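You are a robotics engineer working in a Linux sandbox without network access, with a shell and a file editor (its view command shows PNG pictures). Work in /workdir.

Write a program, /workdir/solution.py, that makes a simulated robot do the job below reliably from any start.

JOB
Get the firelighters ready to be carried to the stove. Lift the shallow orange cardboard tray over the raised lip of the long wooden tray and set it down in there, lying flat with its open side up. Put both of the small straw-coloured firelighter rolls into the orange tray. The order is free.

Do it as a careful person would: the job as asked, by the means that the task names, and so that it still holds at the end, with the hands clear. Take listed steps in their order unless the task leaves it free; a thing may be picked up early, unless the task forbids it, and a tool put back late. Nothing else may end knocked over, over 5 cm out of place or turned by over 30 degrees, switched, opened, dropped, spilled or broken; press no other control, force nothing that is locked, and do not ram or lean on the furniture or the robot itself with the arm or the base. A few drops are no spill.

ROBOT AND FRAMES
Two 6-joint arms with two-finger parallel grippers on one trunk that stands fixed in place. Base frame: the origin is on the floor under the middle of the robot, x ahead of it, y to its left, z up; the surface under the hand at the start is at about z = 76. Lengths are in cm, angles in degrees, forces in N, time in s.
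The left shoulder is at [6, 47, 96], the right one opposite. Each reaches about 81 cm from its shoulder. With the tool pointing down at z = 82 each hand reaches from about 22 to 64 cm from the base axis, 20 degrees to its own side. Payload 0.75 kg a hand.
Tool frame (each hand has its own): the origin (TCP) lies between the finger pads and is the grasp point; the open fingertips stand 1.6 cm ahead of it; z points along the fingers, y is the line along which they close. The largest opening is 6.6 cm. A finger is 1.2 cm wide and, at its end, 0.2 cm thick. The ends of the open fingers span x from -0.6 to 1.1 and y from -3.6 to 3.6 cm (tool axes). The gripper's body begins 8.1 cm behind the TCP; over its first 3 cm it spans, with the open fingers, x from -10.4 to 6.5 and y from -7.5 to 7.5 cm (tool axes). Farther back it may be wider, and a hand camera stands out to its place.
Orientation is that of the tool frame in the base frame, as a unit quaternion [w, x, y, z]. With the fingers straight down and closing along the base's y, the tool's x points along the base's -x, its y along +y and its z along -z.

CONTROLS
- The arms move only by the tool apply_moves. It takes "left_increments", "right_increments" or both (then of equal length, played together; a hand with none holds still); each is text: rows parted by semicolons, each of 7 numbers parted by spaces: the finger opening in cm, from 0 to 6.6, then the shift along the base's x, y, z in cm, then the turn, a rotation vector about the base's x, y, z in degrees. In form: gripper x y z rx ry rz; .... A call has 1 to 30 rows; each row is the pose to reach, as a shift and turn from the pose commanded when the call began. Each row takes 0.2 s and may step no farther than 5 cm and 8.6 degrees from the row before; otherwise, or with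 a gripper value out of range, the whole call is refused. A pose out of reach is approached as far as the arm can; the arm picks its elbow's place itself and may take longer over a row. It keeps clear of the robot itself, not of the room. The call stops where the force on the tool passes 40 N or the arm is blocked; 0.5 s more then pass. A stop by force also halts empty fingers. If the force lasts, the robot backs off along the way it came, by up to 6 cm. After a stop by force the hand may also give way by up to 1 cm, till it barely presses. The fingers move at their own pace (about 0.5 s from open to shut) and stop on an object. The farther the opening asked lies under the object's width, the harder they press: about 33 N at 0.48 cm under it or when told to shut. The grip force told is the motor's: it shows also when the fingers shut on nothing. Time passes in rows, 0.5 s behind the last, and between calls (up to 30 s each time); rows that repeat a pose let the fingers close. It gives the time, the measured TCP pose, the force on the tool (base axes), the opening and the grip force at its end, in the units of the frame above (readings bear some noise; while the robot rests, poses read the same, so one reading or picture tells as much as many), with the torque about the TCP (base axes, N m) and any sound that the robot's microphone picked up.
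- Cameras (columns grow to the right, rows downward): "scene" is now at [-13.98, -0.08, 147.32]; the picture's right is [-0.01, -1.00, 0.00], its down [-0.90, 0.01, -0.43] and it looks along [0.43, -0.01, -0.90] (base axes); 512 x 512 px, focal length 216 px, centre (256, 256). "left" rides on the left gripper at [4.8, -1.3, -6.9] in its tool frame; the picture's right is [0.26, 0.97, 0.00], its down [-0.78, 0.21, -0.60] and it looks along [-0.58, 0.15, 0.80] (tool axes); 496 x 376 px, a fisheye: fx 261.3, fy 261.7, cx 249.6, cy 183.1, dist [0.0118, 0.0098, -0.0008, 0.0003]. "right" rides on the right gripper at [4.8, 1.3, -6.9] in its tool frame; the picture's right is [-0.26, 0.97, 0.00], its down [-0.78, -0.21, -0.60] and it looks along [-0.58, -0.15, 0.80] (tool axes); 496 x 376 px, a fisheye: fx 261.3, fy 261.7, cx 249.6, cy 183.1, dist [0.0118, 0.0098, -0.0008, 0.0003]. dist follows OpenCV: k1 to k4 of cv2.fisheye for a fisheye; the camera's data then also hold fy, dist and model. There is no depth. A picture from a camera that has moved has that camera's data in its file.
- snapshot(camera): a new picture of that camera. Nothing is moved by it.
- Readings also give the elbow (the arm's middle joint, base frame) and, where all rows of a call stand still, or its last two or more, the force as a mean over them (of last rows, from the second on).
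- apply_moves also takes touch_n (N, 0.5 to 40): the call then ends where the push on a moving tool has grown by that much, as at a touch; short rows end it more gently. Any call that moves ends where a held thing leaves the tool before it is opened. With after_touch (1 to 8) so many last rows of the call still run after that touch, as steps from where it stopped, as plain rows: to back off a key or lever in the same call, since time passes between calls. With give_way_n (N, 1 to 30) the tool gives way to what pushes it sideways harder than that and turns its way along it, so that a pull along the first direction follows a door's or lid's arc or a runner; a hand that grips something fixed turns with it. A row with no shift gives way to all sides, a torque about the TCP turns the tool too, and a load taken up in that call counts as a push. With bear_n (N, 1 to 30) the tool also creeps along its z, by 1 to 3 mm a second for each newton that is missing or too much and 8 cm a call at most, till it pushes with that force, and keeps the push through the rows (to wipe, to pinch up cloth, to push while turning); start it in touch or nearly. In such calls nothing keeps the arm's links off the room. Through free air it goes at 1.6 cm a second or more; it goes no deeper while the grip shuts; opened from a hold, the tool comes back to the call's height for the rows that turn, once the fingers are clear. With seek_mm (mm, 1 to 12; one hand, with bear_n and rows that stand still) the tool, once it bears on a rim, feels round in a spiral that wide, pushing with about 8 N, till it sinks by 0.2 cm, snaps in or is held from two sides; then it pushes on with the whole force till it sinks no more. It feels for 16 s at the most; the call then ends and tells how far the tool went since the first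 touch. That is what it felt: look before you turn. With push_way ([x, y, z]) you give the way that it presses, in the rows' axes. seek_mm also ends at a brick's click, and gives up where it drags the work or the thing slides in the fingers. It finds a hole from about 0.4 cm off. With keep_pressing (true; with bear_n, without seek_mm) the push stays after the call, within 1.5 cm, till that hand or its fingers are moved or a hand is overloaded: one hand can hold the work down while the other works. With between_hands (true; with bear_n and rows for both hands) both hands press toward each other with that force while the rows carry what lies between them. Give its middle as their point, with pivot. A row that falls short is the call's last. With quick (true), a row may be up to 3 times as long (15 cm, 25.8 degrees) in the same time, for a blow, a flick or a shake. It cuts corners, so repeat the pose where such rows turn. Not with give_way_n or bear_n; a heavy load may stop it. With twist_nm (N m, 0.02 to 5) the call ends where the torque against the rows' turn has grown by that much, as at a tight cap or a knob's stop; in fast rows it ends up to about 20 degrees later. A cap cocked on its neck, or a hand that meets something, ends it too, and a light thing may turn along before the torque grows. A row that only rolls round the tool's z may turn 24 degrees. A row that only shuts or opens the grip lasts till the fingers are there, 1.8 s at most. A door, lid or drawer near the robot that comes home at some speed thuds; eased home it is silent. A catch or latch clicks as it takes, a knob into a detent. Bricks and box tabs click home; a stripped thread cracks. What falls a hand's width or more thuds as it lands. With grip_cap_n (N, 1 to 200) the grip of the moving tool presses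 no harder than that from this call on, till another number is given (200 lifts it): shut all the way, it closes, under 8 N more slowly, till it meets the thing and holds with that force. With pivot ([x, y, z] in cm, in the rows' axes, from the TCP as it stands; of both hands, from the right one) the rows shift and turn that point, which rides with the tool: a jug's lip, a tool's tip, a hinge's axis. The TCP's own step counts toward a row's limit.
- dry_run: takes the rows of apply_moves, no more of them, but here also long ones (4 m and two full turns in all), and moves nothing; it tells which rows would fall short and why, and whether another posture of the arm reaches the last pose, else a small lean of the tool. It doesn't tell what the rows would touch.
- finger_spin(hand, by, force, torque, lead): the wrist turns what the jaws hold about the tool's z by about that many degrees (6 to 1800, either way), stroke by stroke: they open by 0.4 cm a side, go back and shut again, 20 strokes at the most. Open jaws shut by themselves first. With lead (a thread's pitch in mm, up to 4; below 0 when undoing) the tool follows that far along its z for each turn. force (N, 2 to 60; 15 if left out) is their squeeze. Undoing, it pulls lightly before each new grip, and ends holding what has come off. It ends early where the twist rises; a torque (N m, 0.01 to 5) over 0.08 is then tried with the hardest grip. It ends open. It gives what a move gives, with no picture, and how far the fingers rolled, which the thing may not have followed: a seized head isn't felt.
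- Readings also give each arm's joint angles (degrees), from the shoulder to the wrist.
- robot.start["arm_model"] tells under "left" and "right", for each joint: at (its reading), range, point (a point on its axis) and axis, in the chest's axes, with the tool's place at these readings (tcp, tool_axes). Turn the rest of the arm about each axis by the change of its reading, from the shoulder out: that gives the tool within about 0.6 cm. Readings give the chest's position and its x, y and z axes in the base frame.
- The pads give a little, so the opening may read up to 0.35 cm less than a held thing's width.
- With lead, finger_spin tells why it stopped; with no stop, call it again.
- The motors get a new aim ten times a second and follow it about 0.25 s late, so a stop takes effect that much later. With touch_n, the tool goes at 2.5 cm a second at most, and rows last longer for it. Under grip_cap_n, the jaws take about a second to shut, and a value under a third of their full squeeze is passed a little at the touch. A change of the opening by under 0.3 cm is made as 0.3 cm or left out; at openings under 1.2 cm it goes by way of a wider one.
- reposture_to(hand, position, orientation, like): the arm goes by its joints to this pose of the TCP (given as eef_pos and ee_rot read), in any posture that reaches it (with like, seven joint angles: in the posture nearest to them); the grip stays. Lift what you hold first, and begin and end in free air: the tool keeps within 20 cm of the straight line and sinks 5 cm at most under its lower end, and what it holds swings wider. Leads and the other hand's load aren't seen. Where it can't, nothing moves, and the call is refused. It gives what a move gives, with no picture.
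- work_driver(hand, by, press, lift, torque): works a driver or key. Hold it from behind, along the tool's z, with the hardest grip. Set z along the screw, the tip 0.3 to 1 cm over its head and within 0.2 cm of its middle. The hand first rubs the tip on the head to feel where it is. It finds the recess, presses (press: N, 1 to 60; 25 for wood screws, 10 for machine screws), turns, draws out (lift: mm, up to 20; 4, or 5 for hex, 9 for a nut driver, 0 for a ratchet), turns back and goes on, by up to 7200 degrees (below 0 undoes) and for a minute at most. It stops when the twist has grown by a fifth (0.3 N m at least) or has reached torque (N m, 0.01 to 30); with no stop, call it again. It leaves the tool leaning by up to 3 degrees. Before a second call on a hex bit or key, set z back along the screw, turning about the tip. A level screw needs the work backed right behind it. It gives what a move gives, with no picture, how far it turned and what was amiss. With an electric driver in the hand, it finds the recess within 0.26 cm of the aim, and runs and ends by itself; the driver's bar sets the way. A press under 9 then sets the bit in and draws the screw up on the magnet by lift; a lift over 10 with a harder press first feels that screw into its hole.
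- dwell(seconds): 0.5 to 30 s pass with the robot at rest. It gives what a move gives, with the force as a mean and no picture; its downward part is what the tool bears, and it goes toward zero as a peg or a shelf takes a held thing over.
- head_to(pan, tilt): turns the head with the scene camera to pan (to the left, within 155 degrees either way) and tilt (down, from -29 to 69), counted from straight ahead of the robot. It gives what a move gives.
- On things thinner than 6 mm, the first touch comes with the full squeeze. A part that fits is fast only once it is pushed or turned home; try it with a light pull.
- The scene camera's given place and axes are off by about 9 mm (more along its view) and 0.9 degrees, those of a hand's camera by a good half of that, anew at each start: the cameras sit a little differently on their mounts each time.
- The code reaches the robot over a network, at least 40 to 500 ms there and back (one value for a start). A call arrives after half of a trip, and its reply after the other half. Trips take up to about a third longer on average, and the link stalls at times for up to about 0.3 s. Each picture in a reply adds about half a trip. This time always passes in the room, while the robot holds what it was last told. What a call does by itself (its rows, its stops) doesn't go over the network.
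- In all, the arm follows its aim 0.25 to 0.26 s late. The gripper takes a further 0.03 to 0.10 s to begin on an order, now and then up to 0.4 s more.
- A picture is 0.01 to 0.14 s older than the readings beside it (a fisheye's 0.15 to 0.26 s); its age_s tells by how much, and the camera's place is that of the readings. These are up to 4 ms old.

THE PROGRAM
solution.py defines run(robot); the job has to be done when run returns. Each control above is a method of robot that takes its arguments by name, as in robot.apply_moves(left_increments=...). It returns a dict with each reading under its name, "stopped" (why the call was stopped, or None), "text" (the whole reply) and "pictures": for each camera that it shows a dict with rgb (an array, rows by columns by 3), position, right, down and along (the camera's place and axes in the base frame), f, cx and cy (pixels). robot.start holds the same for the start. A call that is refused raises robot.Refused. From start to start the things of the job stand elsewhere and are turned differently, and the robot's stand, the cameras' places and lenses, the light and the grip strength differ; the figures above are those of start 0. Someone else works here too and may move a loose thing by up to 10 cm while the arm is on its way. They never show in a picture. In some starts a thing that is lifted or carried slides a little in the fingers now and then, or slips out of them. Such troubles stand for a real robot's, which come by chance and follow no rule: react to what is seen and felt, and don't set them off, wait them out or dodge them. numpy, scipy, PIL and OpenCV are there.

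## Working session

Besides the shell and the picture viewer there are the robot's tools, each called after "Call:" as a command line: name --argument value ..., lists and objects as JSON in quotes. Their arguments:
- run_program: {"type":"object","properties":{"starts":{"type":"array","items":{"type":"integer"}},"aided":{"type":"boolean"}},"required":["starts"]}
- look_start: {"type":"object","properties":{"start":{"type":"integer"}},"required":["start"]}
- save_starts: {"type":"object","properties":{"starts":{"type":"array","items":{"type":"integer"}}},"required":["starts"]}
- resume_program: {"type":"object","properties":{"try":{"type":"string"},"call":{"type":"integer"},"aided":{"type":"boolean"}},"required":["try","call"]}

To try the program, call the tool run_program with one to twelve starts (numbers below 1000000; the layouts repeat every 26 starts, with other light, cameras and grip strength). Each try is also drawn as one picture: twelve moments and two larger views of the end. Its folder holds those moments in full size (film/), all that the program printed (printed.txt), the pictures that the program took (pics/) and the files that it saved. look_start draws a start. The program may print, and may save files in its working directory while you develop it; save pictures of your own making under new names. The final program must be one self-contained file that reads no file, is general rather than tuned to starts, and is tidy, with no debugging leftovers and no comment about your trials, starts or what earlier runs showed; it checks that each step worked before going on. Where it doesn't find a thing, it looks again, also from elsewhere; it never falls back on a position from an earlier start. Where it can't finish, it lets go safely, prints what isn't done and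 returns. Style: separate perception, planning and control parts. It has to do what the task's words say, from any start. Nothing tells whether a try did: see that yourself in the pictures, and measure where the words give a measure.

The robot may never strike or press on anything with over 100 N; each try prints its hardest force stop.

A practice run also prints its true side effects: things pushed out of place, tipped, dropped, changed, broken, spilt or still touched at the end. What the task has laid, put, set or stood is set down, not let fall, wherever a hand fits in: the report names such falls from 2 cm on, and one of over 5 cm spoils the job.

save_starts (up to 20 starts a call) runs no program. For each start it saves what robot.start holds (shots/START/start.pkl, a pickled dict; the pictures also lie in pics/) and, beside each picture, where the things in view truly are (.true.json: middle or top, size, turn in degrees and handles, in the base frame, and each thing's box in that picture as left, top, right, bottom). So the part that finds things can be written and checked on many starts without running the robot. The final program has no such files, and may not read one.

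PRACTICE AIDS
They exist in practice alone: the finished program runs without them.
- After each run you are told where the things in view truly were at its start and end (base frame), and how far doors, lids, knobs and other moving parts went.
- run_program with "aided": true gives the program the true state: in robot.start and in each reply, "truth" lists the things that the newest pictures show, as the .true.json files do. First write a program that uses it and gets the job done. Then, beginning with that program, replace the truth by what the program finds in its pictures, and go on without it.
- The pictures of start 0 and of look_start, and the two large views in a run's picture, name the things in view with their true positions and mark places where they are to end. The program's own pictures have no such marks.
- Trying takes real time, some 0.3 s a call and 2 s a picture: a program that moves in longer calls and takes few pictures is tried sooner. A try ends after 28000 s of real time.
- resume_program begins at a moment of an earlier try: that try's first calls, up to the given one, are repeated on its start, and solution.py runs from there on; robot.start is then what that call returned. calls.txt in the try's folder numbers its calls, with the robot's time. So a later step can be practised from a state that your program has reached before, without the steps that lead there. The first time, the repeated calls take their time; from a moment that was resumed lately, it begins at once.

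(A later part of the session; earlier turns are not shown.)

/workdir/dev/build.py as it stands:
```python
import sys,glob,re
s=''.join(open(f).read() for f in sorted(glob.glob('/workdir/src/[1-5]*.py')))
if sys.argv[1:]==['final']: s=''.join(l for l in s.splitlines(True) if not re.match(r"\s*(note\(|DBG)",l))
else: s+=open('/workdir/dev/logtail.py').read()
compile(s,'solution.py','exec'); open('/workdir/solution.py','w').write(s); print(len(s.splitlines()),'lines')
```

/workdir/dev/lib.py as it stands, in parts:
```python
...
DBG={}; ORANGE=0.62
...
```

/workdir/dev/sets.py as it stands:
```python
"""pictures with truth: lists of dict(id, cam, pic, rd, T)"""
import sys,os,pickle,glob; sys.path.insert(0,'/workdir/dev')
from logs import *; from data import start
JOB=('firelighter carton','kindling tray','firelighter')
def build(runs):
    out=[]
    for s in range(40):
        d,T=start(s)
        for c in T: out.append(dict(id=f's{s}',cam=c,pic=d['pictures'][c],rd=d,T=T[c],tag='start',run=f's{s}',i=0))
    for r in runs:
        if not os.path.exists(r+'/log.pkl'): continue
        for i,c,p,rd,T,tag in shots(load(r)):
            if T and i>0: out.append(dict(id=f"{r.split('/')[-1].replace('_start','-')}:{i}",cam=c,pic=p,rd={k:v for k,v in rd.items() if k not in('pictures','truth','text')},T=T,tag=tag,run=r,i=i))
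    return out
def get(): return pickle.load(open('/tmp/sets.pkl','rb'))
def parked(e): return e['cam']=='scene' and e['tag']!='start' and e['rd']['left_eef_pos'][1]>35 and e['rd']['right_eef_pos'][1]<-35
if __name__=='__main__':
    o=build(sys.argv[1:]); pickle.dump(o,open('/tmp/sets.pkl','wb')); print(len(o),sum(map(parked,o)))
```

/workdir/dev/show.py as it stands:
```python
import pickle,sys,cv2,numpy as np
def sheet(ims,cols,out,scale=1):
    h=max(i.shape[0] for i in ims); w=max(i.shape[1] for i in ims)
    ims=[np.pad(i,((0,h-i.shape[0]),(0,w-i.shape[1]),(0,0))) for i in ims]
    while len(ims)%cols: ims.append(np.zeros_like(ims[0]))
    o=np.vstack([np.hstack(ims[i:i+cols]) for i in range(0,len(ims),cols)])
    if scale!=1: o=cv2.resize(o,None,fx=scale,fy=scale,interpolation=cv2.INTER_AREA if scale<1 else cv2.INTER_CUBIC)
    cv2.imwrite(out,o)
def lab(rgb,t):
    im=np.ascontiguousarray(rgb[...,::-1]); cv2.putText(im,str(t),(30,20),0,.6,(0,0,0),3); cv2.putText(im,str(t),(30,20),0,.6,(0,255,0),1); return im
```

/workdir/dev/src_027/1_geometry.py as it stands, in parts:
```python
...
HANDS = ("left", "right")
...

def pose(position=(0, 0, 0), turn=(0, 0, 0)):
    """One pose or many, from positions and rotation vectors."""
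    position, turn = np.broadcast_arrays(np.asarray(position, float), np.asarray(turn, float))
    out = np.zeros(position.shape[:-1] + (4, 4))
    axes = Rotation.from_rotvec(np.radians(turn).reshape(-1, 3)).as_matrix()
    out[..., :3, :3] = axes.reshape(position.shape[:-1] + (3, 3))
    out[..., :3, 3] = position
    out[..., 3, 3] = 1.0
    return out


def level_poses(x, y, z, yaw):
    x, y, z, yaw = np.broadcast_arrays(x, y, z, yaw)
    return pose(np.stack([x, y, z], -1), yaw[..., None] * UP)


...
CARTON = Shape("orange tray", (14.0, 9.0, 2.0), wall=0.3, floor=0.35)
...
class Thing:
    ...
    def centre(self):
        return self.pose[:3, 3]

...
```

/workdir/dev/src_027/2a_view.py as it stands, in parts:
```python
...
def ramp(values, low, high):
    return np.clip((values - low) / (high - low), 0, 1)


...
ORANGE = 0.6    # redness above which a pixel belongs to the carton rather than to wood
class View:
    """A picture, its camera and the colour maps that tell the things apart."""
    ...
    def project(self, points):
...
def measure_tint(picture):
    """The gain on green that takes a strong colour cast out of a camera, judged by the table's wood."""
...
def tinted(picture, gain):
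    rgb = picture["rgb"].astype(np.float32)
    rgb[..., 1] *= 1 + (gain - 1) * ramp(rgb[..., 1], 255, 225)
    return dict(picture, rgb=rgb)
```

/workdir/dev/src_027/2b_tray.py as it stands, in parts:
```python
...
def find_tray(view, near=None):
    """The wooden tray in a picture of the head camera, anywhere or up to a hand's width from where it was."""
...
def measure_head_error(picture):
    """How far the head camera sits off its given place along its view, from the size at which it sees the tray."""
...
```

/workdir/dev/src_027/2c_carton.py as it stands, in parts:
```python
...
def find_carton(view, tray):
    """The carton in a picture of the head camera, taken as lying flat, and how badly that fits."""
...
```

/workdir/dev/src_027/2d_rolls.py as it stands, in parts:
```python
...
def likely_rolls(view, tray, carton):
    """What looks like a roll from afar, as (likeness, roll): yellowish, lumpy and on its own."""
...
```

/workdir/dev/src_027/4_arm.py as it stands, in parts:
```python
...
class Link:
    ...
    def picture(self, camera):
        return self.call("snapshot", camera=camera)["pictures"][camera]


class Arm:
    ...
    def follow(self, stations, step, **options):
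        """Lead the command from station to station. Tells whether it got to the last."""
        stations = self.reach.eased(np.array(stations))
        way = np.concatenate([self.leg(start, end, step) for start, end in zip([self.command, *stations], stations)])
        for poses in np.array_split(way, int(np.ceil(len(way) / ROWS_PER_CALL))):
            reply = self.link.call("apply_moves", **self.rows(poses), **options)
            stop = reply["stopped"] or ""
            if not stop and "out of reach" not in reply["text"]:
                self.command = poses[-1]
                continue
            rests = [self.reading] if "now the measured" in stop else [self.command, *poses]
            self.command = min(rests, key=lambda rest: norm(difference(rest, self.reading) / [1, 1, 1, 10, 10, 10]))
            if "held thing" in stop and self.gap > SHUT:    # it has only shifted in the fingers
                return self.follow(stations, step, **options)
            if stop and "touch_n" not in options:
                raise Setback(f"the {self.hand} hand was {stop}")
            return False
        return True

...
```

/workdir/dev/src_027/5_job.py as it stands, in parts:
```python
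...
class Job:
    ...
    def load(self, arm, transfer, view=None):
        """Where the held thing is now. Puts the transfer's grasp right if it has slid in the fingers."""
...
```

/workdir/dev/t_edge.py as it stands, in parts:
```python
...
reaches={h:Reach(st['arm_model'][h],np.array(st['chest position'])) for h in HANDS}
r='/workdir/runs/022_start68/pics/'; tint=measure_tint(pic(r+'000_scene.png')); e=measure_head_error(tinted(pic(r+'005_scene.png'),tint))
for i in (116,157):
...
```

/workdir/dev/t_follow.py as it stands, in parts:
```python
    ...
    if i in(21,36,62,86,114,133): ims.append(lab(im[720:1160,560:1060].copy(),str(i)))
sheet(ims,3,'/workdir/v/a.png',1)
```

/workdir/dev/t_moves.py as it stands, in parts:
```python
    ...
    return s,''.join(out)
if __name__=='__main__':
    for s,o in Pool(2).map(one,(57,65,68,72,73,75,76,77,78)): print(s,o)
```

```bash
cd /workdir && cat > dev/t_84.py <<'E'
from lib import *
import json
from PIL import Image
def pic(run,n):
    p=json.load(open(f'/workdir/runs/{run}/pics/{n}.json')); p['rgb']=np.array(Image.open(f'/workdir/runs/{run}/pics/{n}.png').convert('RGB')); p['position']=np.array(p['position']); return p
if __name__=='__main__':
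  run='027_start84'
  g=measure_tint(pic(run,'000_scene')); print('tint',g,[measure_tint(pic(run,'000_'+c)) for c in HANDS],'ORANGE',ORANGE)
  he=measure_head_error(tinted(pic(run,'005_scene'),g)); print('head',he)
  rows=[]
  for n in ('005','008','010','012'):
    v=View(tinted(pic(run,n+'_scene'),g),(0,0,he or 0)); t=find_tray(v); print(n,DBG['tray'][:2])
    c,m=find_carton(v,t); print('   ',m,DBG['carton'])
    T=Thing(CARTON,level_poses(46.8,-10.3,77,173)); px=v.project(T.centre).round().astype(int)
    print('   floor rgb',v.rgb[px[1]-2:px[1]+3,px[0]-2:px[0]+3].mean((0,1)),v.redness[px[1]-2:px[1]+3,px[0]-2:px[0]+3].mean())
    print('   rolls',sorted([(round(l,2),r.centre[:2].round()) for l,r in likely_rolls(v,t,T)],key=lambda s:-s[0])[:5])
    sl=np.s_[px[1]-25:px[1]+45,px[0]-90:px[0]+30]
    G=lambda a,lo,hi: np.repeat((ramp(a,lo,hi)*255).astype(np.uint8)[...,None],3,-1)
    rows.append(np.hstack([cv2.resize(x[sl],None,fx=3.5,fy=3.5,interpolation=cv2.INTER_NEAREST) for x in (v.rgb.clip(0,255).astype(np.uint8),G(v.redness,.3,.8),G(v.redness>ORANGE,0,1))]))
  cv2.imwrite('/workdir/v/a.png',np.vstack(rows)[...,::-1])
E
cd dev && python t_84.py
```

```text
tint 1.012849 [np.float32(1.0), np.float32(1.0)] ORANGE 0.6
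head -2.0
005 [(np.float64(0.91), array([39.4, 15.6, 92. ])), (np.float64(0.91), array([ 39.4,  15.6, -88. ]))]
    inf []
   floor rgb [254.56 218.69 175.36] 0.4597503
   rolls [(np.float64(1.0), array([23.,  1.])), (np.float64(0.4), array([ 57., -30.])), (np.float64(0.39), array([52., 30.])), (np.float64(0.38), array([30., -5.])), (np.float64(0.25), array([29.,  5.]))]
008 [(np.float64(0.9), array([ 39.3,  15.4, -88. ])), (np.float64(0.9), array([39.3, 15.4, 92. ]))]
    inf []
   floor rgb [254.88 225.79 183.  ] 0.41398656
   rolls [(np.float64(1.0), array([22.,  1.])), (np.float64(0.69), array([31., -5.])), (np.float64(0.45), array([52., 30.])), (np.float64(0.36), array([29.,  4.])), (np.float64(0.32), array([ 57., -30.]))]
010 [(np.float64(0.9), array([39.6, 15.6, 92. ])), (np.float64(0.9), array([ 39.6,  15.6, -88. ]))]
    inf []
   floor rgb [254.48 221.41 178.56] 0.44195384
   rolls [(np.float64(1.0), array([23.,  1.])), (np.float64(0.43), array([ 57., -30.])), (np.float64(0.4), array([31., -5.])), (np.float64(0.24), array([52., 29.])), (np.float64(0.21), array([64., 25.]))]
012 [(np.float64(0.9), array([39.3, 15.6, 93. ])), (np.float64(0.9), array([ 39.3,  15.6, -87. ]))]
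    inf []
   floor rgb [254.76 221.25 178.48] 0.44619775
   rolls [(np.float64(1.0), array([22.,  1.])), (np.float64(0.29), array([64., 25.])), (np.float64(0.26), array([ 57., -31.])), (np.float64(0.23), array([29.,  5.])), (np.float64(0.2), array([30., -5.]))]
```

View /workdir/v/a.png

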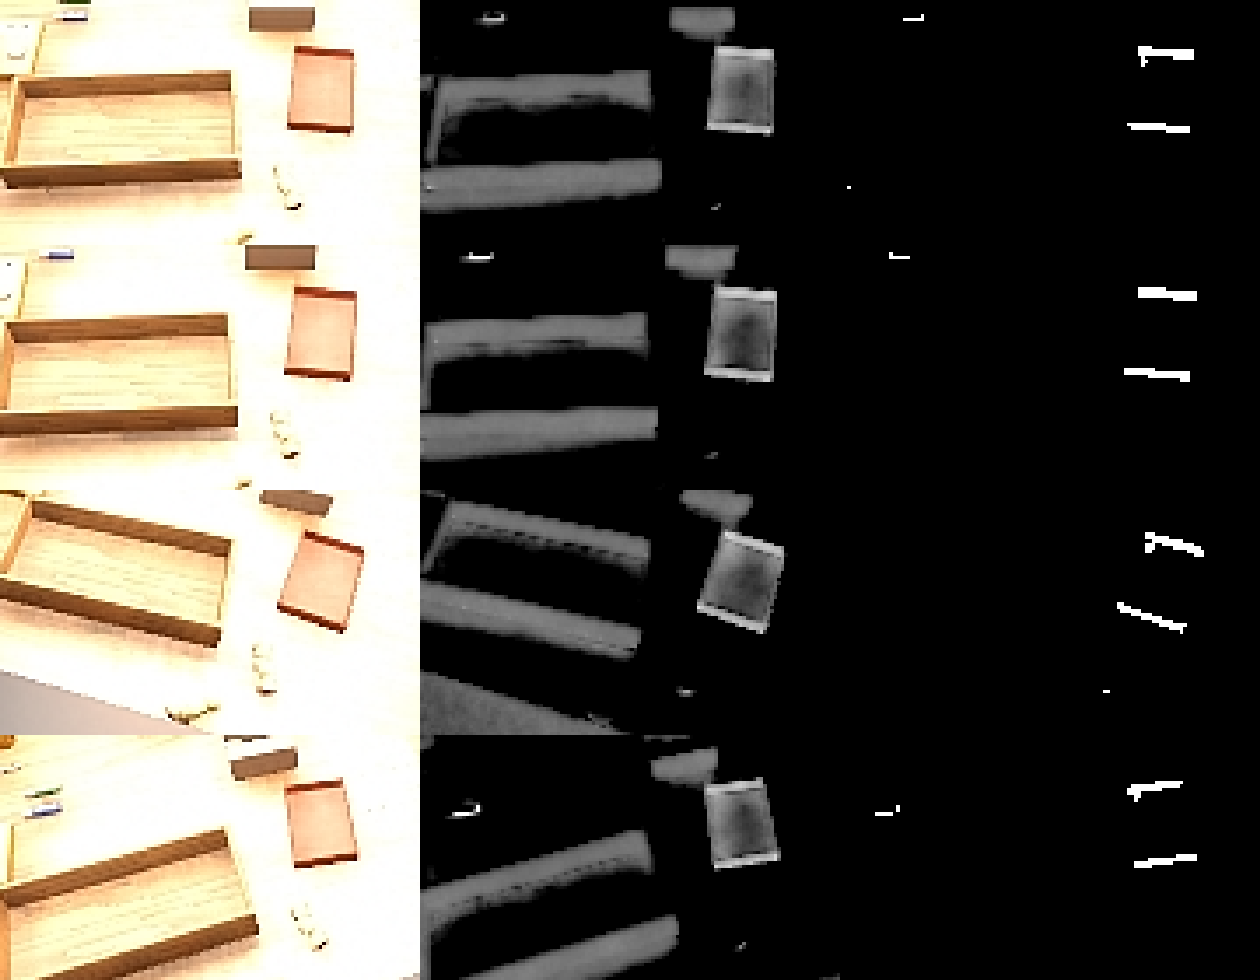

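```bash
cd /workdir && cat runs/027_start85/calls.txt | tr '\n' ';' | sed 's/ s / /g;s/apply_moves/mv/g;s/snapshot/pic/g'; echo; ls runs/027_start85/pics | grep png | tr '\n' ' '; cat dev/raw.py
```

```text
1 2.5 mv;2 5.0 mv;3 6.2 head_to;4 6.4 pic;5 16.5 mv;6 16.7 pic;7 19.2 mv;8 19.4 pic;9 21.4 mv;10 25.1 mv;11 25.3 pic;12 30.8 mv;13 31.0 pic;14 33.6 mv;15 33.7 pic;16 36.2 mv;17 39.0 mv;18 40.9 mv;19 41.1 pic;20 45.0 mv;21 45.2 pic;22 45.5 pic;23 48.6 mv;24 48.8 pic;25 49.1 pic;26 53.0 mv;27 53.2 pic;28 54.8 mv;29 57.1 mv;30 58.6 mv;31 58.8 pic;32 60.5 mv;33 64.2 mv;34 64.4 pic;35 68.8 mv;36 71.6 mv;37 71.8 pic;38 73.6 mv;39 78.1 mv;40 78.3 pic;41 83.3 mv;42 83.5 pic;43 86.0 mv;44 86.2 pic;45 88.8 mv;46 91.3 mv;47 93.4 mv;48 94.9 mv;49 98.8 mv;50 102.6 mv;51 102.8 pic;52 105.4 mv;53 105.6 pic;54 108.0 mv;55 109.1 mv;56 111.5 mv;57 113.0 mv;58 113.2 pic;59 115.0 mv;60 118.1 mv;61 121.0 mv;62 121.2 pic;63 127.6 mv;64 127.8 pic;65 130.3 mv;66 130.5 pic;67 133.1 mv;68 134.0 mv;69 136.3 mv;70 140.2 mv;71 140.4 pic;72 144.8 mv;73 145.0 pic;74 148.5 mv;75 148.8 pic;76 154.7 mv;77 158.8 mv;78 159.0 pic;79 160.7 mv;80 164.4 mv;81 168.0 mv;82 168.2 pic;83 174.5 mv;84 174.7 pic;85 177.3 mv;86 177.5 pic;87 179.8 mv;88 181.2 mv;89 182.7 mv;90 184.3 mv;91 185.5 mv;92 186.9 mv;93 189.2 mv;94 190.1 mv;95 192.2 mv;96 196.1 mv;97 196.2 pic;98 200.7 mv;99 200.9 pic;100 204.5 mv;101 204.7 pic;102 211.5 mv;103 211.7 pic;104 214.2 mv;105 214.4 pic;106 217.0 mv;107 220.5 mv;108 222.8 mv;109 225.7 mv;110 228.7 mv;111 228.9 pic;112 231.3 mv;113 231.4 pic;114 234.0 mv;115 235.1 mv;116 237.3 mv;117 239.1 mv;118 239.2 pic;119 241.0 mv;120 244.2 mv;121 247.2 mv;122 247.4 pic;
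000_left.png 000_right.png 000_scene.png 005_scene.png 008_right.png 010_right.png 014_scene.png 017_right.png 019_right.png 024_right.png 027_right.png 028_scene.png 030_right.png 031_scene.png 033_right.png 038_right.png 042_scene.png 046_left.png 050_scene.png 053_left.png 055_left.png 065_left.png 067_left.png 073_left.png 078_scene.png 081_left.png 083_left.png 089_scene.png 091_left.png 094_scene.png 098_left.png 103_scene.png 105_left.png 108_left.png 120_scene.png 122_left.png 124_scene.png 126_left.png 128_left.png 136_left.png 138_left.png 143_left.png 148_scene.png """sheet of the pictures that a run's program took: RUN a b"""
import sys,glob,os; sys.path.insert(0,'/workdir/dev')
from show import *
import cv2
r=glob.glob(f'/workdir/runs/*{sys.argv[1]}')[-1]; a,b=map(int,sys.argv[2:4]); cams=sys.argv[4:] or ['left','right']
ims=[]
for f in sorted(glob.glob(r+'/pics/*.png')):
    i,c=os.path.basename(f)[:-4].split('_')
    if a<=int(i)<=b and c in cams:
        im=cv2.imread(f)[...,::-1].copy()
        ims.append(lab(im if c!='scene' else cv2.resize(im[110:298,132:380],(496,376),interpolation=cv2.INTER_CUBIC),f'{i}{c[0]}'))
sheet(ims,4,'/workdir/v/a.png',.75)
```

View /workdir/runs/027_start85/film.png

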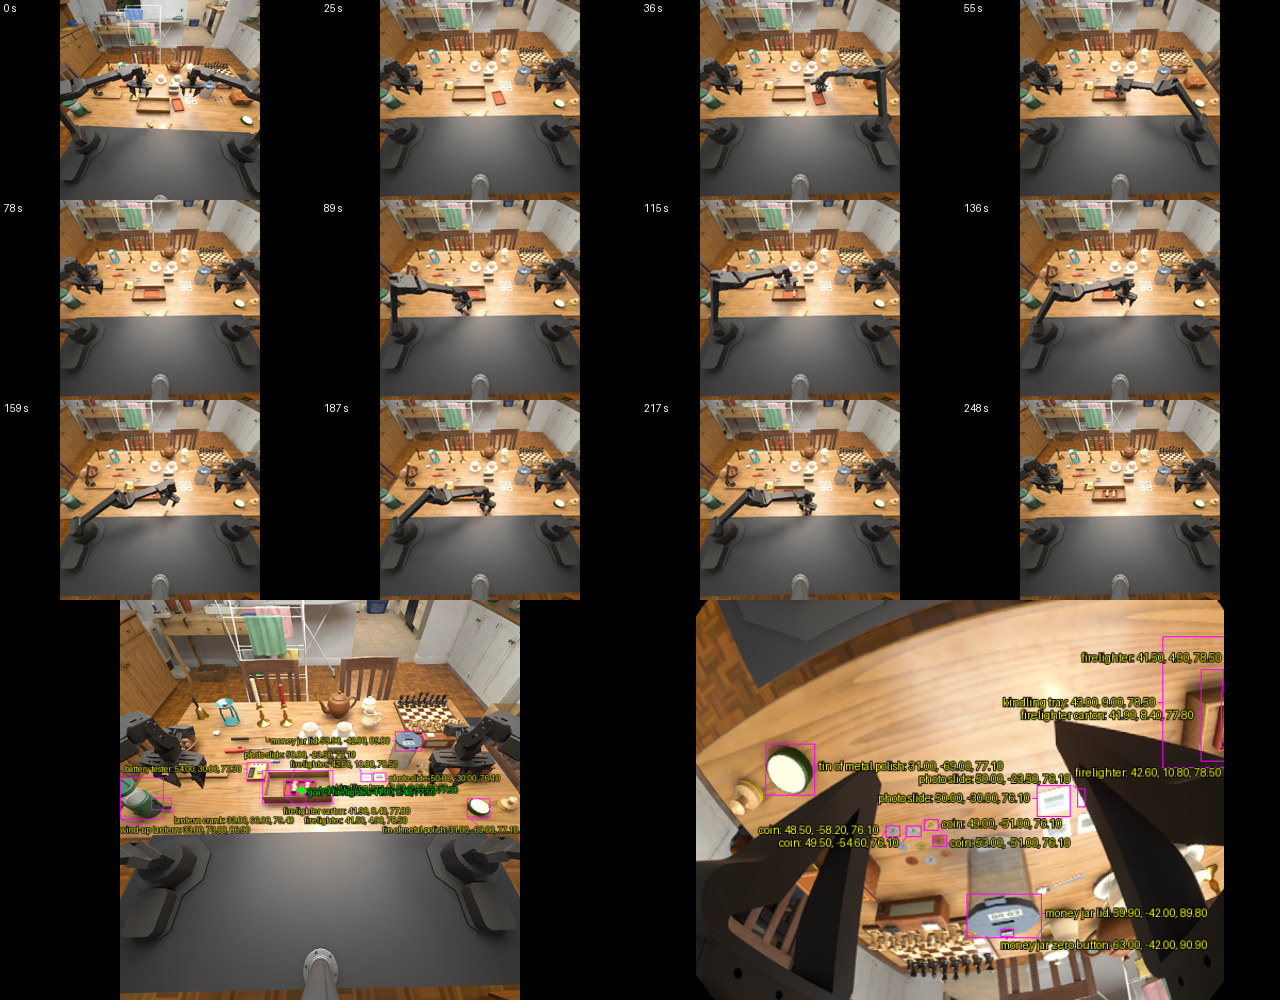

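```bash
cd /workdir && python dev/build.py && python dev/raw.py 027_start85 78 128 left; cat dev/notes.py dev/trace.py dev/logs.py; sed -n 1,200p src/1_geometry.py | grep -n -i "deck\|def gripper_points" 
```

```text
1899 lines
import sys,pickle,glob
r=glob.glob(f'/workdir/runs/*{sys.argv[1]}')[-1]; a,b=(int(x) for x in (sys.argv[2:4] or (0,9999))); kinds=sys.argv[4:]
for i,k,d in pickle.load(open(r+'/notes.pkl','rb')):
    if a<=i<=b and (not kinds or k in kinds): print(i,k,' '.join(f'{n}={v}' for n,v in d.items() if v not in([],0)).replace(', ',',').replace('.0,',',').replace('.0]',']'))
import sys; sys.path.insert(0,'/workdir/dev')
from logs import *
L=load(sys.argv[1]); a,b=int(sys.argv[2]),int(sys.argv[3])
np.set_printoptions(precision=2,suppress=True,linewidth=200)
for i in range(a,min(b+1,len(L))):
    n,k,o,tag=L[i]
    if n=='apply_moves':
        h='left' if 'left_increments' in k else 'right'; rows=k[h+'_increments'].split(';')
        print(i,tag[-28:],h[0],len(rows),'['+' '.join('%.1f'%float(x) for x in rows[-1].split())+']',{a:b for a,b in k.items() if 'incr' not in a} or '', 't%.1f'%o['time_s'],np.array(o[h+'_eef_pos']),'F',np.array(o[h+'_contact_force']),'gap',o[h+'_finger_gap'],o[h+'_grip_force'],(o['stopped'] or '')[:60])
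    elif n=='snapshot': print(i,'snap',k['camera'],[(t['name'][-6:],t['centre'],t['yaw'],t['tilt']) for t in o.get('truth') or [] if t['name'] in('firelighter carton','kindling tray','firelighter')] if len(sys.argv)>4 else '')
    else: print(i,n,tag[-28:])
import pickle,cv2,numpy as np,glob
def load(path):
    L=pickle.load(open(path if path.endswith('.pkl') else path+'/log.pkl','rb')); out=[]
    for e in L:
        if len(e)==3: e=(*e,'')
        for c,p in e[2].get('pictures',{}).items():
            if p['rgb'].ndim<3: p['rgb']=cv2.imdecode(p['rgb'],1)
        out.append(e)
    return out
def shots(L):
    """(index, cam, picture, last readings, truth, tag)"""
    rd=L[0][2]
    for i,(n,k,o,tag) in enumerate(L):
        if 'left_eef_pos' in o: rd=o
        for c,p in o.get('pictures',{}).items(): yield i,c,p,rd,o.get('truth'),tag
177:DECK = Thing(Shape("the robot's deck", (60.0, 140.0, 20.0)), pose((-10.9, 0.0, 73.3)))
192:def gripper_points(opening):
```

View /workdir/v/a.png

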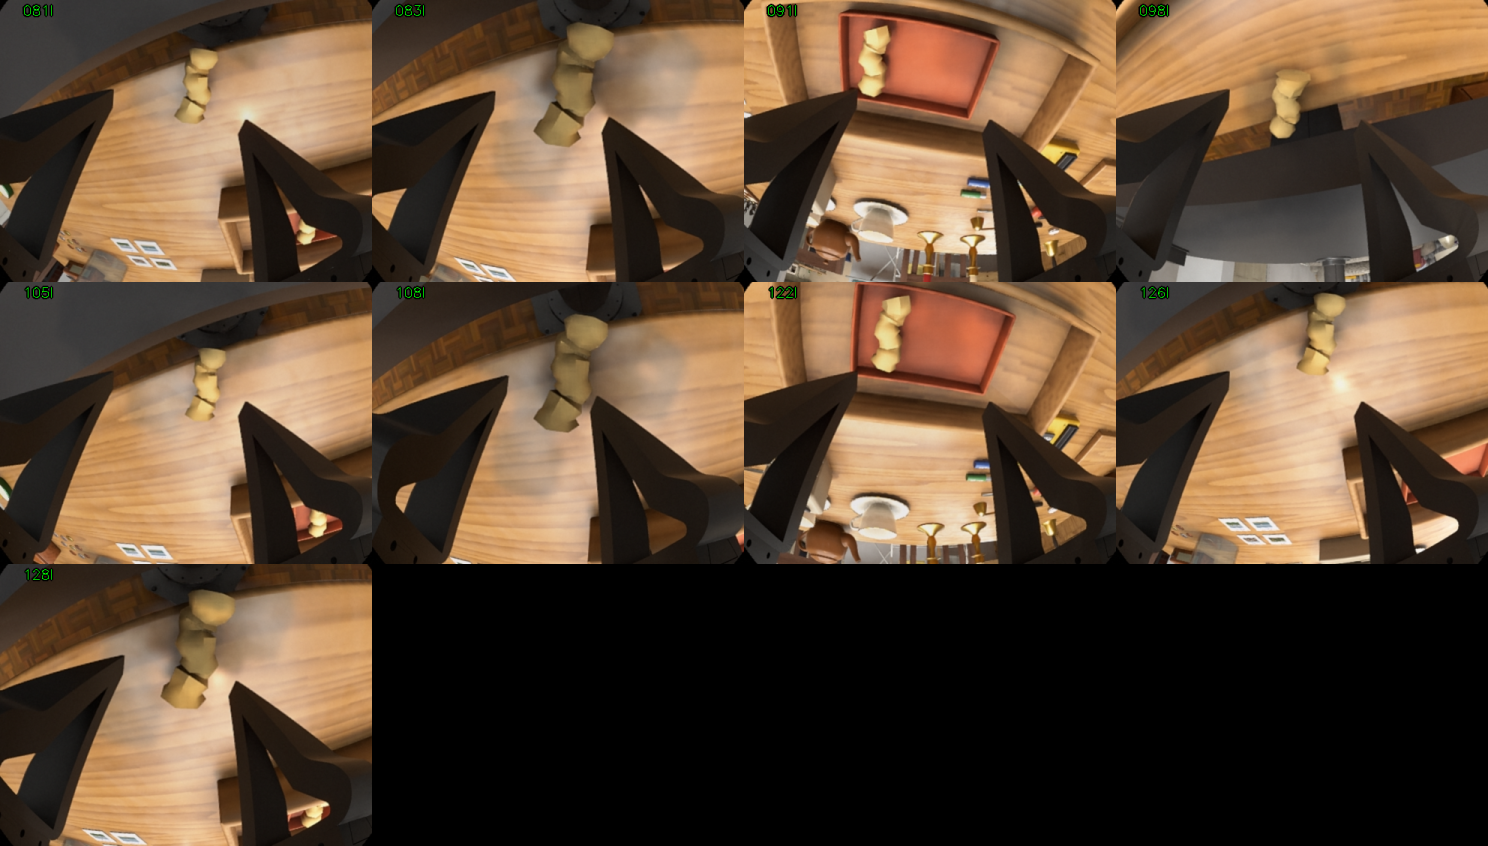

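Call:
resume_program --try "027_start85" --call 61 --aided true

```text
start 85: the program ran to its end; ended at 289 s after 94 calls; force stops 0; side effects: none; picture: runs/028_start85/film.png
truly, at the start (base frame, cm): firelighter carton middle [45.4, -13.2, 77.0], turned -169.0 degrees; kindling tray middle [43.0, 9.0, 78.5], turned 90.0 degrees; firelighter middle [22.6, -4.7, 77.3], turned 154.0 degrees; firelighter middle [23.8, 10.8, 77.3], turned 48.0 degrees; photo slide middle [50.0, -23.5, 76.1], turned -90.0 degrees; photo slide middle [50.0, -30.0, 76.1], turned -89.0 degrees; photo slide middle [57.0, -23.5, 76.1], turned -92.0 degrees; photo slide middle [57.0, -30.0, 76.1], turned -87.0 degrees; battery tester button middle [52.0, 28.0, 78.4], slid to -0.0 (shut 0.0, open 0.2); money jar lid middle [59.9, -42.0, 89.8], turned to -0.0 degrees (shut 0.0, open 110.0); slide viewer switch middle [66.9, -7.5, 84.9], turned to -0.0 degrees (shut 0.0, open 24.0); slide viewer middle [64.3, -10.0, 80.2], turned 90.0 degrees; battery tester middle [54.0, 30.0, 77.3], turned -90.0 degrees; counting money jar middle [60.5, -42.0, 83.0], turned -90.0 degrees; rechargeable battery middle [61.0, 22.0, 76.7], turned 180.0 degrees; coin middle [49.0, -51.0, 76.1], turned -30.0 degrees
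truly, at the end (base frame, cm): firelighter carton middle [43.2, 9.3, 77.8], turned 90.0 degrees; kindling tray middle [43.0, 9.0, 78.5], turned 90.0 degrees; firelighter middle [43.1, 6.7, 81.0], turned 4.0 degrees; firelighter middle [44.2, 7.4, 78.5], turned 177.0 degrees; lantern crank middle [33.0, 66.0, 79.4], turned to 0.0 degrees (shut 0.0, open 360.0); battery tester button middle [52.0, 28.0, 78.4], slid to -0.0 (shut 0.0, open 0.2); money jar lid middle [59.9, -42.0, 89.8], turned to -0.0 degrees (shut 0.0, open 110.0); nutcracker lever middle [55.0, 61.3, 92.8], turned to -0.0 degrees (shut 0.0, open 61.0); battery tester middle [54.0, 30.0, 77.3], turned -90.0 degrees; photo slide middle [50.0, -30.0, 76.1], turned -89.0 degrees; wind-up lantern middle [33.0, 73.0, 86.9], turned -90.0 degrees; lantern switch middle [28.1, 73.0, 80.9], turned to -0.0 degrees (shut 0.0, open 24.0); coin middle [49.0, -51.0, 76.1], turned -30.0 degrees; money jar zero button middle [63.0, -42.0, 90.9], slid to -0.0 (shut 0.0, open 0.2); photo slide middle [50.0, -23.5, 76.1], turned -90.0 degrees; coin middle [49.5, -54.6, 76.1], turned -30.0 degrees
truly, parts that move: battery tester button slides from 0 (shut) to 2 (open) mm: -0 at the start, -0 to -0 on the way, -0 at the end; money jar lid turns from 0 (shut) to 110 (open) degrees: -0 at the start, -0 to -0 on the way, -0 at the end; slide viewer switch turns from 0 (shut) to 24 (open) degrees: -0 at the start, -0 to -0 on the way, -0 at the end; lantern crank turns from 0 (shut) to 360 (open) degrees: 0 at the start, 0 to 0 on the way, 0 at the end; nutcracker lever turns from 0 (shut) to 61 (open) degrees: -0 at the start, -0 to -0 on the way, -0 at the end; lantern switch turns from 0 (shut) to 24 (open) degrees: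 -0 at the start, -0 to -0 on the way, -0 at the end; money jar zero button slides from 0 (shut) to 2 (open) mm: -0 at the start, -0 to -0 on the way, -0 at the end; lighter trigger slides from 0 (shut) to 4 (open) mm: -0 at the start, -0 to -0 on the way, -0 at the end
Looking again: the firelighter roll needs another grasp
Not done: 1 of the rolls not in the orange tray
```

```bash
cd /workdir && python dev/notes.py 028_start85 | cut -c1-330 | grep -v "^[0-9]* survey" ; python dev/trace.py runs/028_start85 0 60 | cut -c1-220 | grep -v "snap\|head_to"; sed -n 150,230p src/1_geometry.py
```

```text
8 plan offset=[0,0] hand=left thing=firelighter roll at=([24.8,-4.8,77.2],150,0) to=([43.5,11.2,78.4],0,0) into=orange tray cost=2.0 opening=5.6 lean=9
11 roll offset=[0,0] seen=([21.3,-6.4,77.2],154,0) was=([24.8,-4.8,77.2],150,0) f=[([21.3,-6.4],[1,0.14,6.46,2.36,1,1,1,0.15,0.32,0])]
22 plan offset=[-3.5,-1.6] hand=right thing=firelighter roll at=([24.8,-4.8,77.2],154,0) to=([43.6,5.4,78.4],0,0) into=orange tray cost=5.3 opening=5.6 lean=23
24 roll offset=[-3.5,-1.6] seen=([26.3,-3.1,77.2],152,0) was=([24.8,-4.8,77.2],154,0) f=[([26.3,-3.1],[1,0.21,6.44,2.19,1,1,1,0.15,0.33,0])]
26 roll offset=[-2,0.1] seen=([24.8,-4.9,77.2],151,0) was=([24.8,-4.8,77.2],152,0) f=[([24.8,-4.9],[1,0.17,6.62,2.28,1,1,1,0.14,0.33,0])]
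26 aim offset=[-2,-0] v=[0.2,-0.1,0,-0,-0.3,-1.2]
27 settled offset=[-2,-0] v=-0.1
32 load offset=[-2,-0] load=([43.7,5.1,87.8],0,2) grasp=[-1.8,-0.2,0.7] rise=0.07
32 carton offset=[-2,-0] seen=([43.9,8.1,77.7],91,1) was=([43.6,8.3,77.8],90,0) fit=[0.2,1,1]
32 over offset=[-1.7,-0.2] v=[0.2,0.1,-9.5,1.1,-1.9,1.3]
34 load offset=[-1.7,-0.2] load=([43.6,5.4,81.3],0,2) grasp=[-1.8,-0.2,0.7] rise=0.08
34 carton offset=[-1.7,-0.2] seen=([43.7,8.4,77.7],91,1) was=([43.6,8.3,77.8],91,0) fit=[0.3,1,1]
34 over offset=[-1.7,-0.2] v=[0.1,0,-3,1,-1.6,0.8]
35 lowered offset=[-1.7,-0.2] v=2.5
39 load offset=[-1.7,-0.2] load=([43,4.5,84.3],1,5) grasp=[-1.8,-0.2,0.7] rise=0.08
39 carton offset=[-1.7,-0.2] seen=([43.6,8.4,77.7],91,1) was=([43.6,8.3,77.8],91,0) fit=[0.2,1,1]
39 over offset=[-1.6,-0.1] v=[0.6,1,-6,3.7,-2.8,-0.4]
41 load offset=[-1.6,-0.1] load=([43.5,4.9,80.4],1,1) grasp=[-1.8,-0.2,0.7] rise=0.05
41 carton offset=[-1.6,-0.1] seen=([43.6,8.4,77.7],91,1) was=([43.6,8.3,77.8],91,0) fit=[0.1,1,1]
41 over offset=[-1.6,0] v=[0.1,0.6,-2,1,-0.5,0]
43 load offset=[-1.6,0] load=([43.4,5.3,80.8],1,1) grasp=[-1.8,-0.2,0.7] rise=0.04
43 carton offset=[-1.6,0] seen=([43.6,8.3,77.7],91,1) was=([43.6,8.3,77.8],91,0) fit=[0.2,1,1]
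43 over offset=[-1.6,-0] v=[0.2,0.1,-2.4,0.6,-0.7,0.1]
44 lowered offset=[-1.6,-0] v=2.5
48 load offset=[-1.6,-0] load=([43,4.4,84.2],0,5) grasp=[-1.8,-0.2,0.7] rise=0.03
48 carton offset=[-1.6,-0] seen=([43.8,8.6,77.8],91,1) was=([43.6,8.3,77.8],91,0) fit=[0.2,1,1]
48 over offset=[-1.4,0.3] v=[0.8,1.3,-5.9,3.9,-2.7,0.4]
50 load offset=[-1.4,0.3] load=([43.4,5.1,80.3],1,1) grasp=[-1.8,-0.2,0.7] rise=0.04
50 carton offset=[-1.4,0.3] seen=([43.7,8.4,77.7],91,1) was=([43.6,8.3,77.8],91,0) fit=[0.1,1,1]
50 over offset=[-1.3,0.4] v=[0.3,0.4,-1.9,1.1,-0.7,0.3]
51 lowered offset=[-1.3,0.4] v=2.0
55 load offset=[-1.3,0.4] load=([42.9,4.1,84.1],0,6) grasp=[-1.8,-0.2,0.7] rise=0.02
55 carton offset=[-1.3,0.4] seen=([43.7,8.3,77.7],91,1) was=([43.6,8.3,77.8],91,0) fit=[0.2,1,1]
55 over offset=[-1.2,0.4] v=[0.8,1.3,-5.8,4.7,-3,0.6]
57 load offset=[-1.2,0.4] load=([43.4,5,80.3],1,1) grasp=[-1.8,-0.2,0.7] rise=0.05
57 carton offset=[-1.2,0.4] seen=([43.8,8.7,77.7],91,1) was=([43.6,8.3,77.8],91,0) fit=[0.2,1,1]
57 over offset=[-1,0.7] v=[0.4,0.7,-1.9,1.2,-0.8,0]
59 load offset=[-1,0.7] load=([43.5,5.1,80.7],1,0) grasp=[-1.8,-0.2,0.7] rise=0.04
59 carton offset=[-1,0.7] seen=([43.7,8.4,77.7],91,1) was=([43.6,8.3,77.8],91,0) fit=[0.1,1,1]
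59 over offset=[-1,0.7] v=[0.2,0.4,-2.3,0.4,-0.2,-0.1]
62 lowered offset=[-1,0.7] v=2.5
65 load offset=[-1,0.7] load=([43.5,4.9,85.4],1,3) grasp=[-1.8,-0.2,0.7] rise=0.03
65 carton offset=[-1,0.7] seen=([43.8,8.5,77.7],91,1) was=([43.6,8.3,77.8],91,0) fit=[0.3,1,1]
65 over offset=[-0.8,0.9] v=[0.4,0.6,-7.1,2.7,-1.6,0.5]
67 load offset=[-0.8,0.9] load=([43.4,5.2,80.4],1,1) grasp=[-1.8,-0.2,0.7] rise=0.03
67 carton offset=[-0.8,0.9] seen=([43.6,8.4,77.7],91,1) was=([43.6,8.3,77.8],91,0) fit=[0.1,1,1]
67 over offset=[-0.8,1] v=[0.2,0.3,-2,0.5,-0.5,0.4]
70 lowered offset=[-0.8,1] v=2.1
76 carton offset=[-0.8,1] seen=([43.5,6.8,78.2],93,3) was=([43.6,8.3,77.8],91,0) fit=[1.2,1,3]
76 inspect offset=[-0.9,-0.5] tray=([44,9.1,78.5],-90,0) carton=([43.6,8.3,77.8],93,0) packed=[([43.7,6.7,78.4],-170,0)] loose=[([45.9,5.3,78.4],-166,0)] f=[([45.9,5.3],[1,0.26,7.5,2.41,1,1,1,0.17,0.28,0]),([43.7,6.7],[1,0.26,6.67,2.14,1,1,1,0.15,0.37,0]),([45.8,5.3],[1,0.21,7.52,2.25,1,1,1,0.17,0.27,0]),([43.7,6.7],[1,0.21,6.56
81 carton offset=[-0.9,-0.5] seen=([43.7,8.3,78.2],93,3) was=([44.7,10.4,77.8],91,0) fit=[1.2,1,3]
81 inspect offset=[-2,-2.6] tray=([44,9.9,78.5],-89,0) carton=([44.7,10.4,77.8],93,0) packed=[([44.7,8.7,78.4],-168,0)] loose=[([46.7,7.3,78.4],-165,0)] f=[([46.7,7.3],[1,0.24,7.57,2.28,1,1,1,0.17,0.3,0]),([44.7,8.7],[1,0.24,6.64,2.09,1,1,1,0.15,0.36,0]),([46.7,7.3],[1,0.21,7.49,2.24,1,1,1,0.17,0.3,0]),([44.7,8.7],[1,0.21,6.62,2
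85 carton offset=[-2,-2.6] seen=([44.9,10.5,78.1],93,4) was=([44.7,10.4,77.8],91,0) fit=[2,1,4]
85 inspect offset=[-1.8,-2.4] tray=([44,9.9,78.5],-89,0) carton=([44.7,10.4,77.8],93,0) packed=[([45.3,8.6,78.4],-170,0)] loose=[([47.7,7,78.4],-169,0)] f=[([47.7,7],[0.81,0.24,7.56,2.64,1,1,1,0.17,0.23,0]),([45.3,8.6],[1,0.24,6.7,2.24,1,1,1,0.14,0.37,0]),([47.7,7],[0.83,0.19,7.53,2.62,1,1,1,0.17,0.23,0]),([45.3,8.6],[1,0.19,6.6
89 carton offset=[-1.8,-2.4] seen=([44.6,10.4,78.2],93,5) was=([44.7,10.4,77.8],91,0) fit=[2.4,1,5]
89 inspect offset=[-1.9,-2.4] tray=([44,9.9,78.5],-89,0) carton=([44.7,10.4,77.8],93,0) packed=[([45.4,8.5,78.4],-170,0)] loose=[([48,7,78.4],-171,0)] f=[([48,7],[0.78,0.24,7.54,2.65,1,1,1,0.17,0.23,0]),([45.4,8.5],[1,0.24,6.72,2.28,1,1,1,0.15,0.36,0]),([48,7],[0.78,0.2,7.57,2.65,1,1,1,0.17,0.23,0]),([45.4,8.6],[1,0.2,6.76,2.26,
0 start 
9 move/come_over/come_down l 17 [6.6 1.5 -25.9 -7.6 -5.0 -4.4 -124.0]  t141.1 [25.31 12.55 95.83] F [-7.2 11.7 -2.7] gap 6.59 0.0 
10 move/come_over/come_down l 16 [6.6 1.1 -17.8 -8.7 -7.6 -7.9 -84.8]  t145.0 [26.72 -5.65 87.23] F [ 2.8 -6.   6.5] gap 6.59 0.1 
12 withdraw/rise l 4 [6.6 0.0 0.0 4.1 -0.0 0.0 -0.0]  t146.9 [26.61 -5.35 89.52] F [-6.1 13.9 -5.2] gap 6.59 0.1 
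13 withdraw l 15 [6.6 -1.5 22.7 6.0 9.1 9.4 108.2]  t150.6 [25.34 16.64 96.54] F [  8.6 -13.    0.1] gap 6.59 0.0 
14 withdraw l 14 [6.6 -1.4 21.0 5.6 4.6 1.7 101.1]  t154.1 [ 23.82  37.78 102.86] F [ 9.6 -6.2  3.8] gap 6.59 0.0 
23 move/come_over/come_down r 16 [6.6 -2.3 31.5 -15.7 -4.3 23.1 -27.3]  t169.4 [21.86 -6.48 87.97] F [2.4 2.4 5.3] gap 6.59 0.1 
25 move/come_over/come_down r 8 [5.6 2.6 1.1 -6.4 0.4 0.7 -1.6]  t172.2 [24.29 -5.42 81.56] F [2.2 3.  5.4] gap 5.6 0.0 
27 move/grasp/settle/come_down r 8 [5.6 0.2 -0.1 -3.3 -0.0 -0.2 -1.2] {'touch_n': 24.0} t174.9 [24.39 -5.55 78.2 ] F [1.5 1.8 6.6] gap 5.57 0.1 
28 move/grasp/grip r 1 [0.0 0.0 0.0 0.0 0.0 0.0 0.0] {'grip_cap_n': 10.0} t177.4 [24.42 -5.55 77.99] F [-2.3 -2.   5.8] gap 2.34 8.7 
29 move/bring/carry/rise r 7 [0.0 0.0 0.0 11.1 -0.0 -0.0 -0.0]  t179.5 [24.36 -5.74 87.31] F [-0.3 -0.2 -7.8] gap 2.34 8.7 
30 move/bring/carry r 15 [0.0 8.0 5.6 0.0 24.0 -24.1 105.7]  t183.2 [32.48 -0.26 88.8 ] F [ -6.4 -13.4   1. ] gap 2.34 7.8 
31 move/bring/carry r 14 [0.0 7.4 5.2 0.0 -15.7 -28.2 98.1]  t186.7 [39.9   4.93 88.62] F [ -7.  -15.4   1.8] gap 2.34 8.7 
33 move/bring/line_up/come_down r 8 [0.0 0.3 -0.2 -6.8 0.0 -0.0 0.5]  t189.3 [40.14  4.99 82.1 ] F [-3.5 -4.5  3.6] gap 2.34 8.2 
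35 bring/lower/settle/come_down r 8 [0.0 0.1 0.0 -3.2 1.0 -1.6 0.8] {'touch_n': 24.0} t192.0 [40.68  5.72 81.48] F [ 0.5  3.6 19.2] gap 2.34 8.4 
36 move/bring/carry/rise r 6 [0.0 0.0 0.0 7.9 0.0 0.0 0.0]  t193.9 [40.12  4.61 83.67] F [-0.1 -0.3 -8.7] gap 2.34 8.2 
37 move/bring/carry/rise r 4 [0.0 0.0 0.0 1.1 0.0 0.0 0.0]  t195.4 [40.15  4.69 84.93] F [ 4.8  8.1 -7. ] gap 2.34 8.4 
38 move/bring/carry r 4 [0.0 -0.5 -0.7 0.0 -1.8 1.6 -0.4]  t196.9 [39.58  4.14 85.17] F [ 2.7  5.6 -6.3] gap 2.34 8.1 
40 move/bring/line_up/come_down r 8 [0.0 0.0 0.1 -8.0 -0.0 -0.0 -0.3]  t199.6 [40.1   4.63 81.18] F [ 0.  -1.8 11.4] gap 2.37 9.4 
42 move/bring/line_up/come_down r 8 [0.0 0.1 0.6 1.3 1.0 -0.5 0.0]  t202.2 [40.03  5.05 81.52] F [3.5 5.8 7.8] gap 2.34 8.3 
44 bring/lower/settle/come_down r 7 [0.0 0.2 0.1 -2.6 0.6 -0.7 0.1] {'touch_n': 24.0} t204.6 [40.67  5.9  81.47] F [ 0.8  4.  22. ] gap 2.34 8.1 
45 move/bring/carry/rise r 6 [0.0 0.0 0.0 8.3 -0.0 -0.0 0.0]  t206.5 [40.03  4.58 83.92] F [ 0.3 -0.4 -7.8] gap 2.34 8.7 
46 move/bring/carry/rise r 4 [0.0 0.0 0.0 0.8 0.0 0.0 0.0]  t208.1 [40.03  4.65 84.59] F [ 2.1  2.  -8.5] gap 2.34 8.3 
47 move/bring/carry r 4 [0.0 -0.4 -0.7 0.0 -2.0 1.5 -0.4]  t209.7 [39.66  4.21 85.03] F [10.2 19.7 -5.8] gap 2.34 8.1 
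49 move/bring/line_up/come_down r 8 [0.0 0.2 0.3 -8.1 0.0 0.0 0.1]  t212.4 [40.27  5.15 81.09] F [-3.4 -5.3 14.2] gap 2.35 9.0 
51 bring/lower/settle/come_down r 6 [0.0 0.3 0.4 -2.1 1.1 -0.7 0.3] {'touch_n': 24.0} t214.7 [40.79  6.   80.94] F [-6.5 -9.6 23.9] gap 2.34 8.4 
52 move/bring/carry/rise r 6 [0.0 0.0 0.0 9.4 0.0 0.0 0.0]  t216.6 [39.94  4.55 83.73] F [-0.5 -1.3 -9. ] gap 2.35 8.9 
53 move/bring/carry/rise r 4 [0.0 0.0 0.0 1.0 0.0 0.0 0.0]  t218.1 [39.99  4.64 84.69] F [-0.7 -0.7 -8.9] gap 2.35 8.9 
54 move/bring/carry r 4 [0.0 -0.3 -0.5 0.0 -1.4 0.8 -0.1]  t219.6 [39.81  4.26 84.95] F [-0.3 -1.6 -7.1] gap 2.34 8.7 
56 move/bring/line_up/come_down r 9 [0.0 0.1 0.0 -8.9 0.0 0.0 0.3]  t222.4 [40.38  5.17 81.07] F [-11.8 -17.9  16.9] gap 2.34 8.6 
58 move/bring/line_up/come_down r 8 [0.0 0.4 0.7 1.4 1.2 -0.8 0.0]  t225.1 [40.69  5.57 81.43] F [ 5.2 11.2 13.7] gap 2.34 9.0 
60 bring/lower/settle/come_down r 7 [0.0 0.2 0.4 -2.5 0.4 -0.2 -0.1] {'touch_n': 24.0} t227.2 [40.83  5.79 81.47] F [3.7 5.  0.2] gap 2.34 8.6 stopped in row 4 (right hand): the force on the tool changed

    def local(self, points):
        return (points - self.centre) @ self.pose[:3, :3]

    def distance(self, points):
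        """How far points are from the thing or, if it is open, from its walls. Room under it does not count."""
        local, half = self.local(points), self.shape.half
        over_x, over_y = np.abs(local[..., 0]) - half[0], np.abs(local[..., 1]) - half[1]
        aside = np.hypot(np.maximum(over_x, 0), np.maximum(over_y, 0))
        if self.shape.wall:
            aside = np.maximum(aside, -np.maximum(over_x, over_y) - self.shape.wall)
        return np.hypot(aside, np.maximum(local[..., 2] - half[2], 0))

    def surrounds(self, points, slack=0.0):
        """Whether points lie within the walls, seen from above."""
        return np.all(np.abs(self.local(points)[..., :2]) <= self.shape.half[:2] - self.shape.wall + slack, axis=-1)


def lying(shape, x, y, yaw, *containers):
    """A thing that lies flat at this spot, on the table or on the floor of the containers that are there."""
    floor = sum(container.shape.floor for container in containers
                if container.surrounds(np.array([x, y, container.centre[2]])))
    return Thing(shape, level_poses(x, y, TABLE_Z + floor + shape.half[2], yaw))


LEVEL = 12.0    # a measured tilt under this counts as lying flat

DECK = Thing(Shape("the robot's deck", (60.0, 140.0, 20.0)), pose((-10.9, 0.0, 73.3)))

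POINTING_DOWN = pose(turn=(0, 180, 0))
FINGERTIP = np.array([0.25, 0.0, 1.6])    # between the fingertips, tool frame
SHUT, WIDE_OPEN = 0.08, 6.6


def finger_section(opening, side, back):
    """Points round one of the wedge-shaped fingers, so far back from its tip; tool frame."""
    share = min(back / 6.0, 1.0)
    across = np.linspace(-0.5 - 2.0 * share, 0.8 + 1.6 * share, 2 + int(2.5 * share))
    inner, outer = opening / 2, opening / 2 + min(0.25 + 0.42 * back, 2.6)
    return np.array([(x, side * y, FINGERTIP[2] - back) for x in across for y in (inner, outer)])


def gripper_points(opening):
    """Points on the fingers, the rail, the camera and the rear bracket, tool frame."""
    fingers = [finger_section(opening, side, back)[slice(None) if back < 3 else slice(1, None, 2)]
               for side in (-1, 1) for back in np.arange(0.0, 9.7, 0.8)]
    rail = rectangle(3.5, 7.5, -8.1, 1.5)
    camera = rectangle(1.3, 2.4, -5.9, 1.5) + (5.2, 0, 0)
    bracket = rectangle(3.4, 2.5, -8.1, 1.8) + (-7.0, 0, 0)
    return np.concatenate([*fingers, rail, camera, bracket])
```

```bash
cd /workdir && cat > solution.py <<'E'
def run(robot):
    s=robot.start
    print({k:v for k,v in s.items() if k.startswith('left') or k=='stopped'})
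    robot.snapshot(camera='left'); robot.snapshot(camera='scene')
    r=robot.dwell(seconds=1.0); print(r['left_eef_pos'],r['left_contact_force'],r['left_ft_torque'])
E
cat runs/027_start85/pics/083_left.json runs/027_start85/pics/108_left.json runs/027_start85/pics/128_left.json
```

```text
{"position": [20.54, -4.22, 88.97], "right": [0.1582, 0.9564, -0.2455], "down": [0.9083, -0.0435, 0.416], "along": [0.3872, -0.2888, -0.8756], "f": 261.3, "cx": 249.6, "cy": 183.1, "fy": 261.7, "dist": [0.0118, 0.0098, -0.0008, 0.0003], "model": "fisheye", "age_s": 0.202}{"position": [21.28, -4.43, 89.75], "right": [0.1662, 0.9617, -0.2182], "down": [0.9439, -0.091, 0.3175], "along": [0.2854, -0.2586, -0.9229], "f": 261.3, "cx": 249.6, "cy": 183.1, "fy": 261.7, "dist": [0.0118, 0.0098, -0.0008, 0.0003], "model": "fisheye", "age_s": 0.186}{"position": [19.63, -5.19, 89.19], "right": [0.2025, 0.9726, -0.1143], "down": [0.8795, -0.1293, 0.458], "along": [0.4307, -0.1932, -0.8816], "f": 261.3, "cx": 249.6, "cy": 183.1, "fy": 261.7, "dist": [0.0118, 0.0098, -0.0008, 0.0003], "model": "fisheye", "age_s": 0.189}
```

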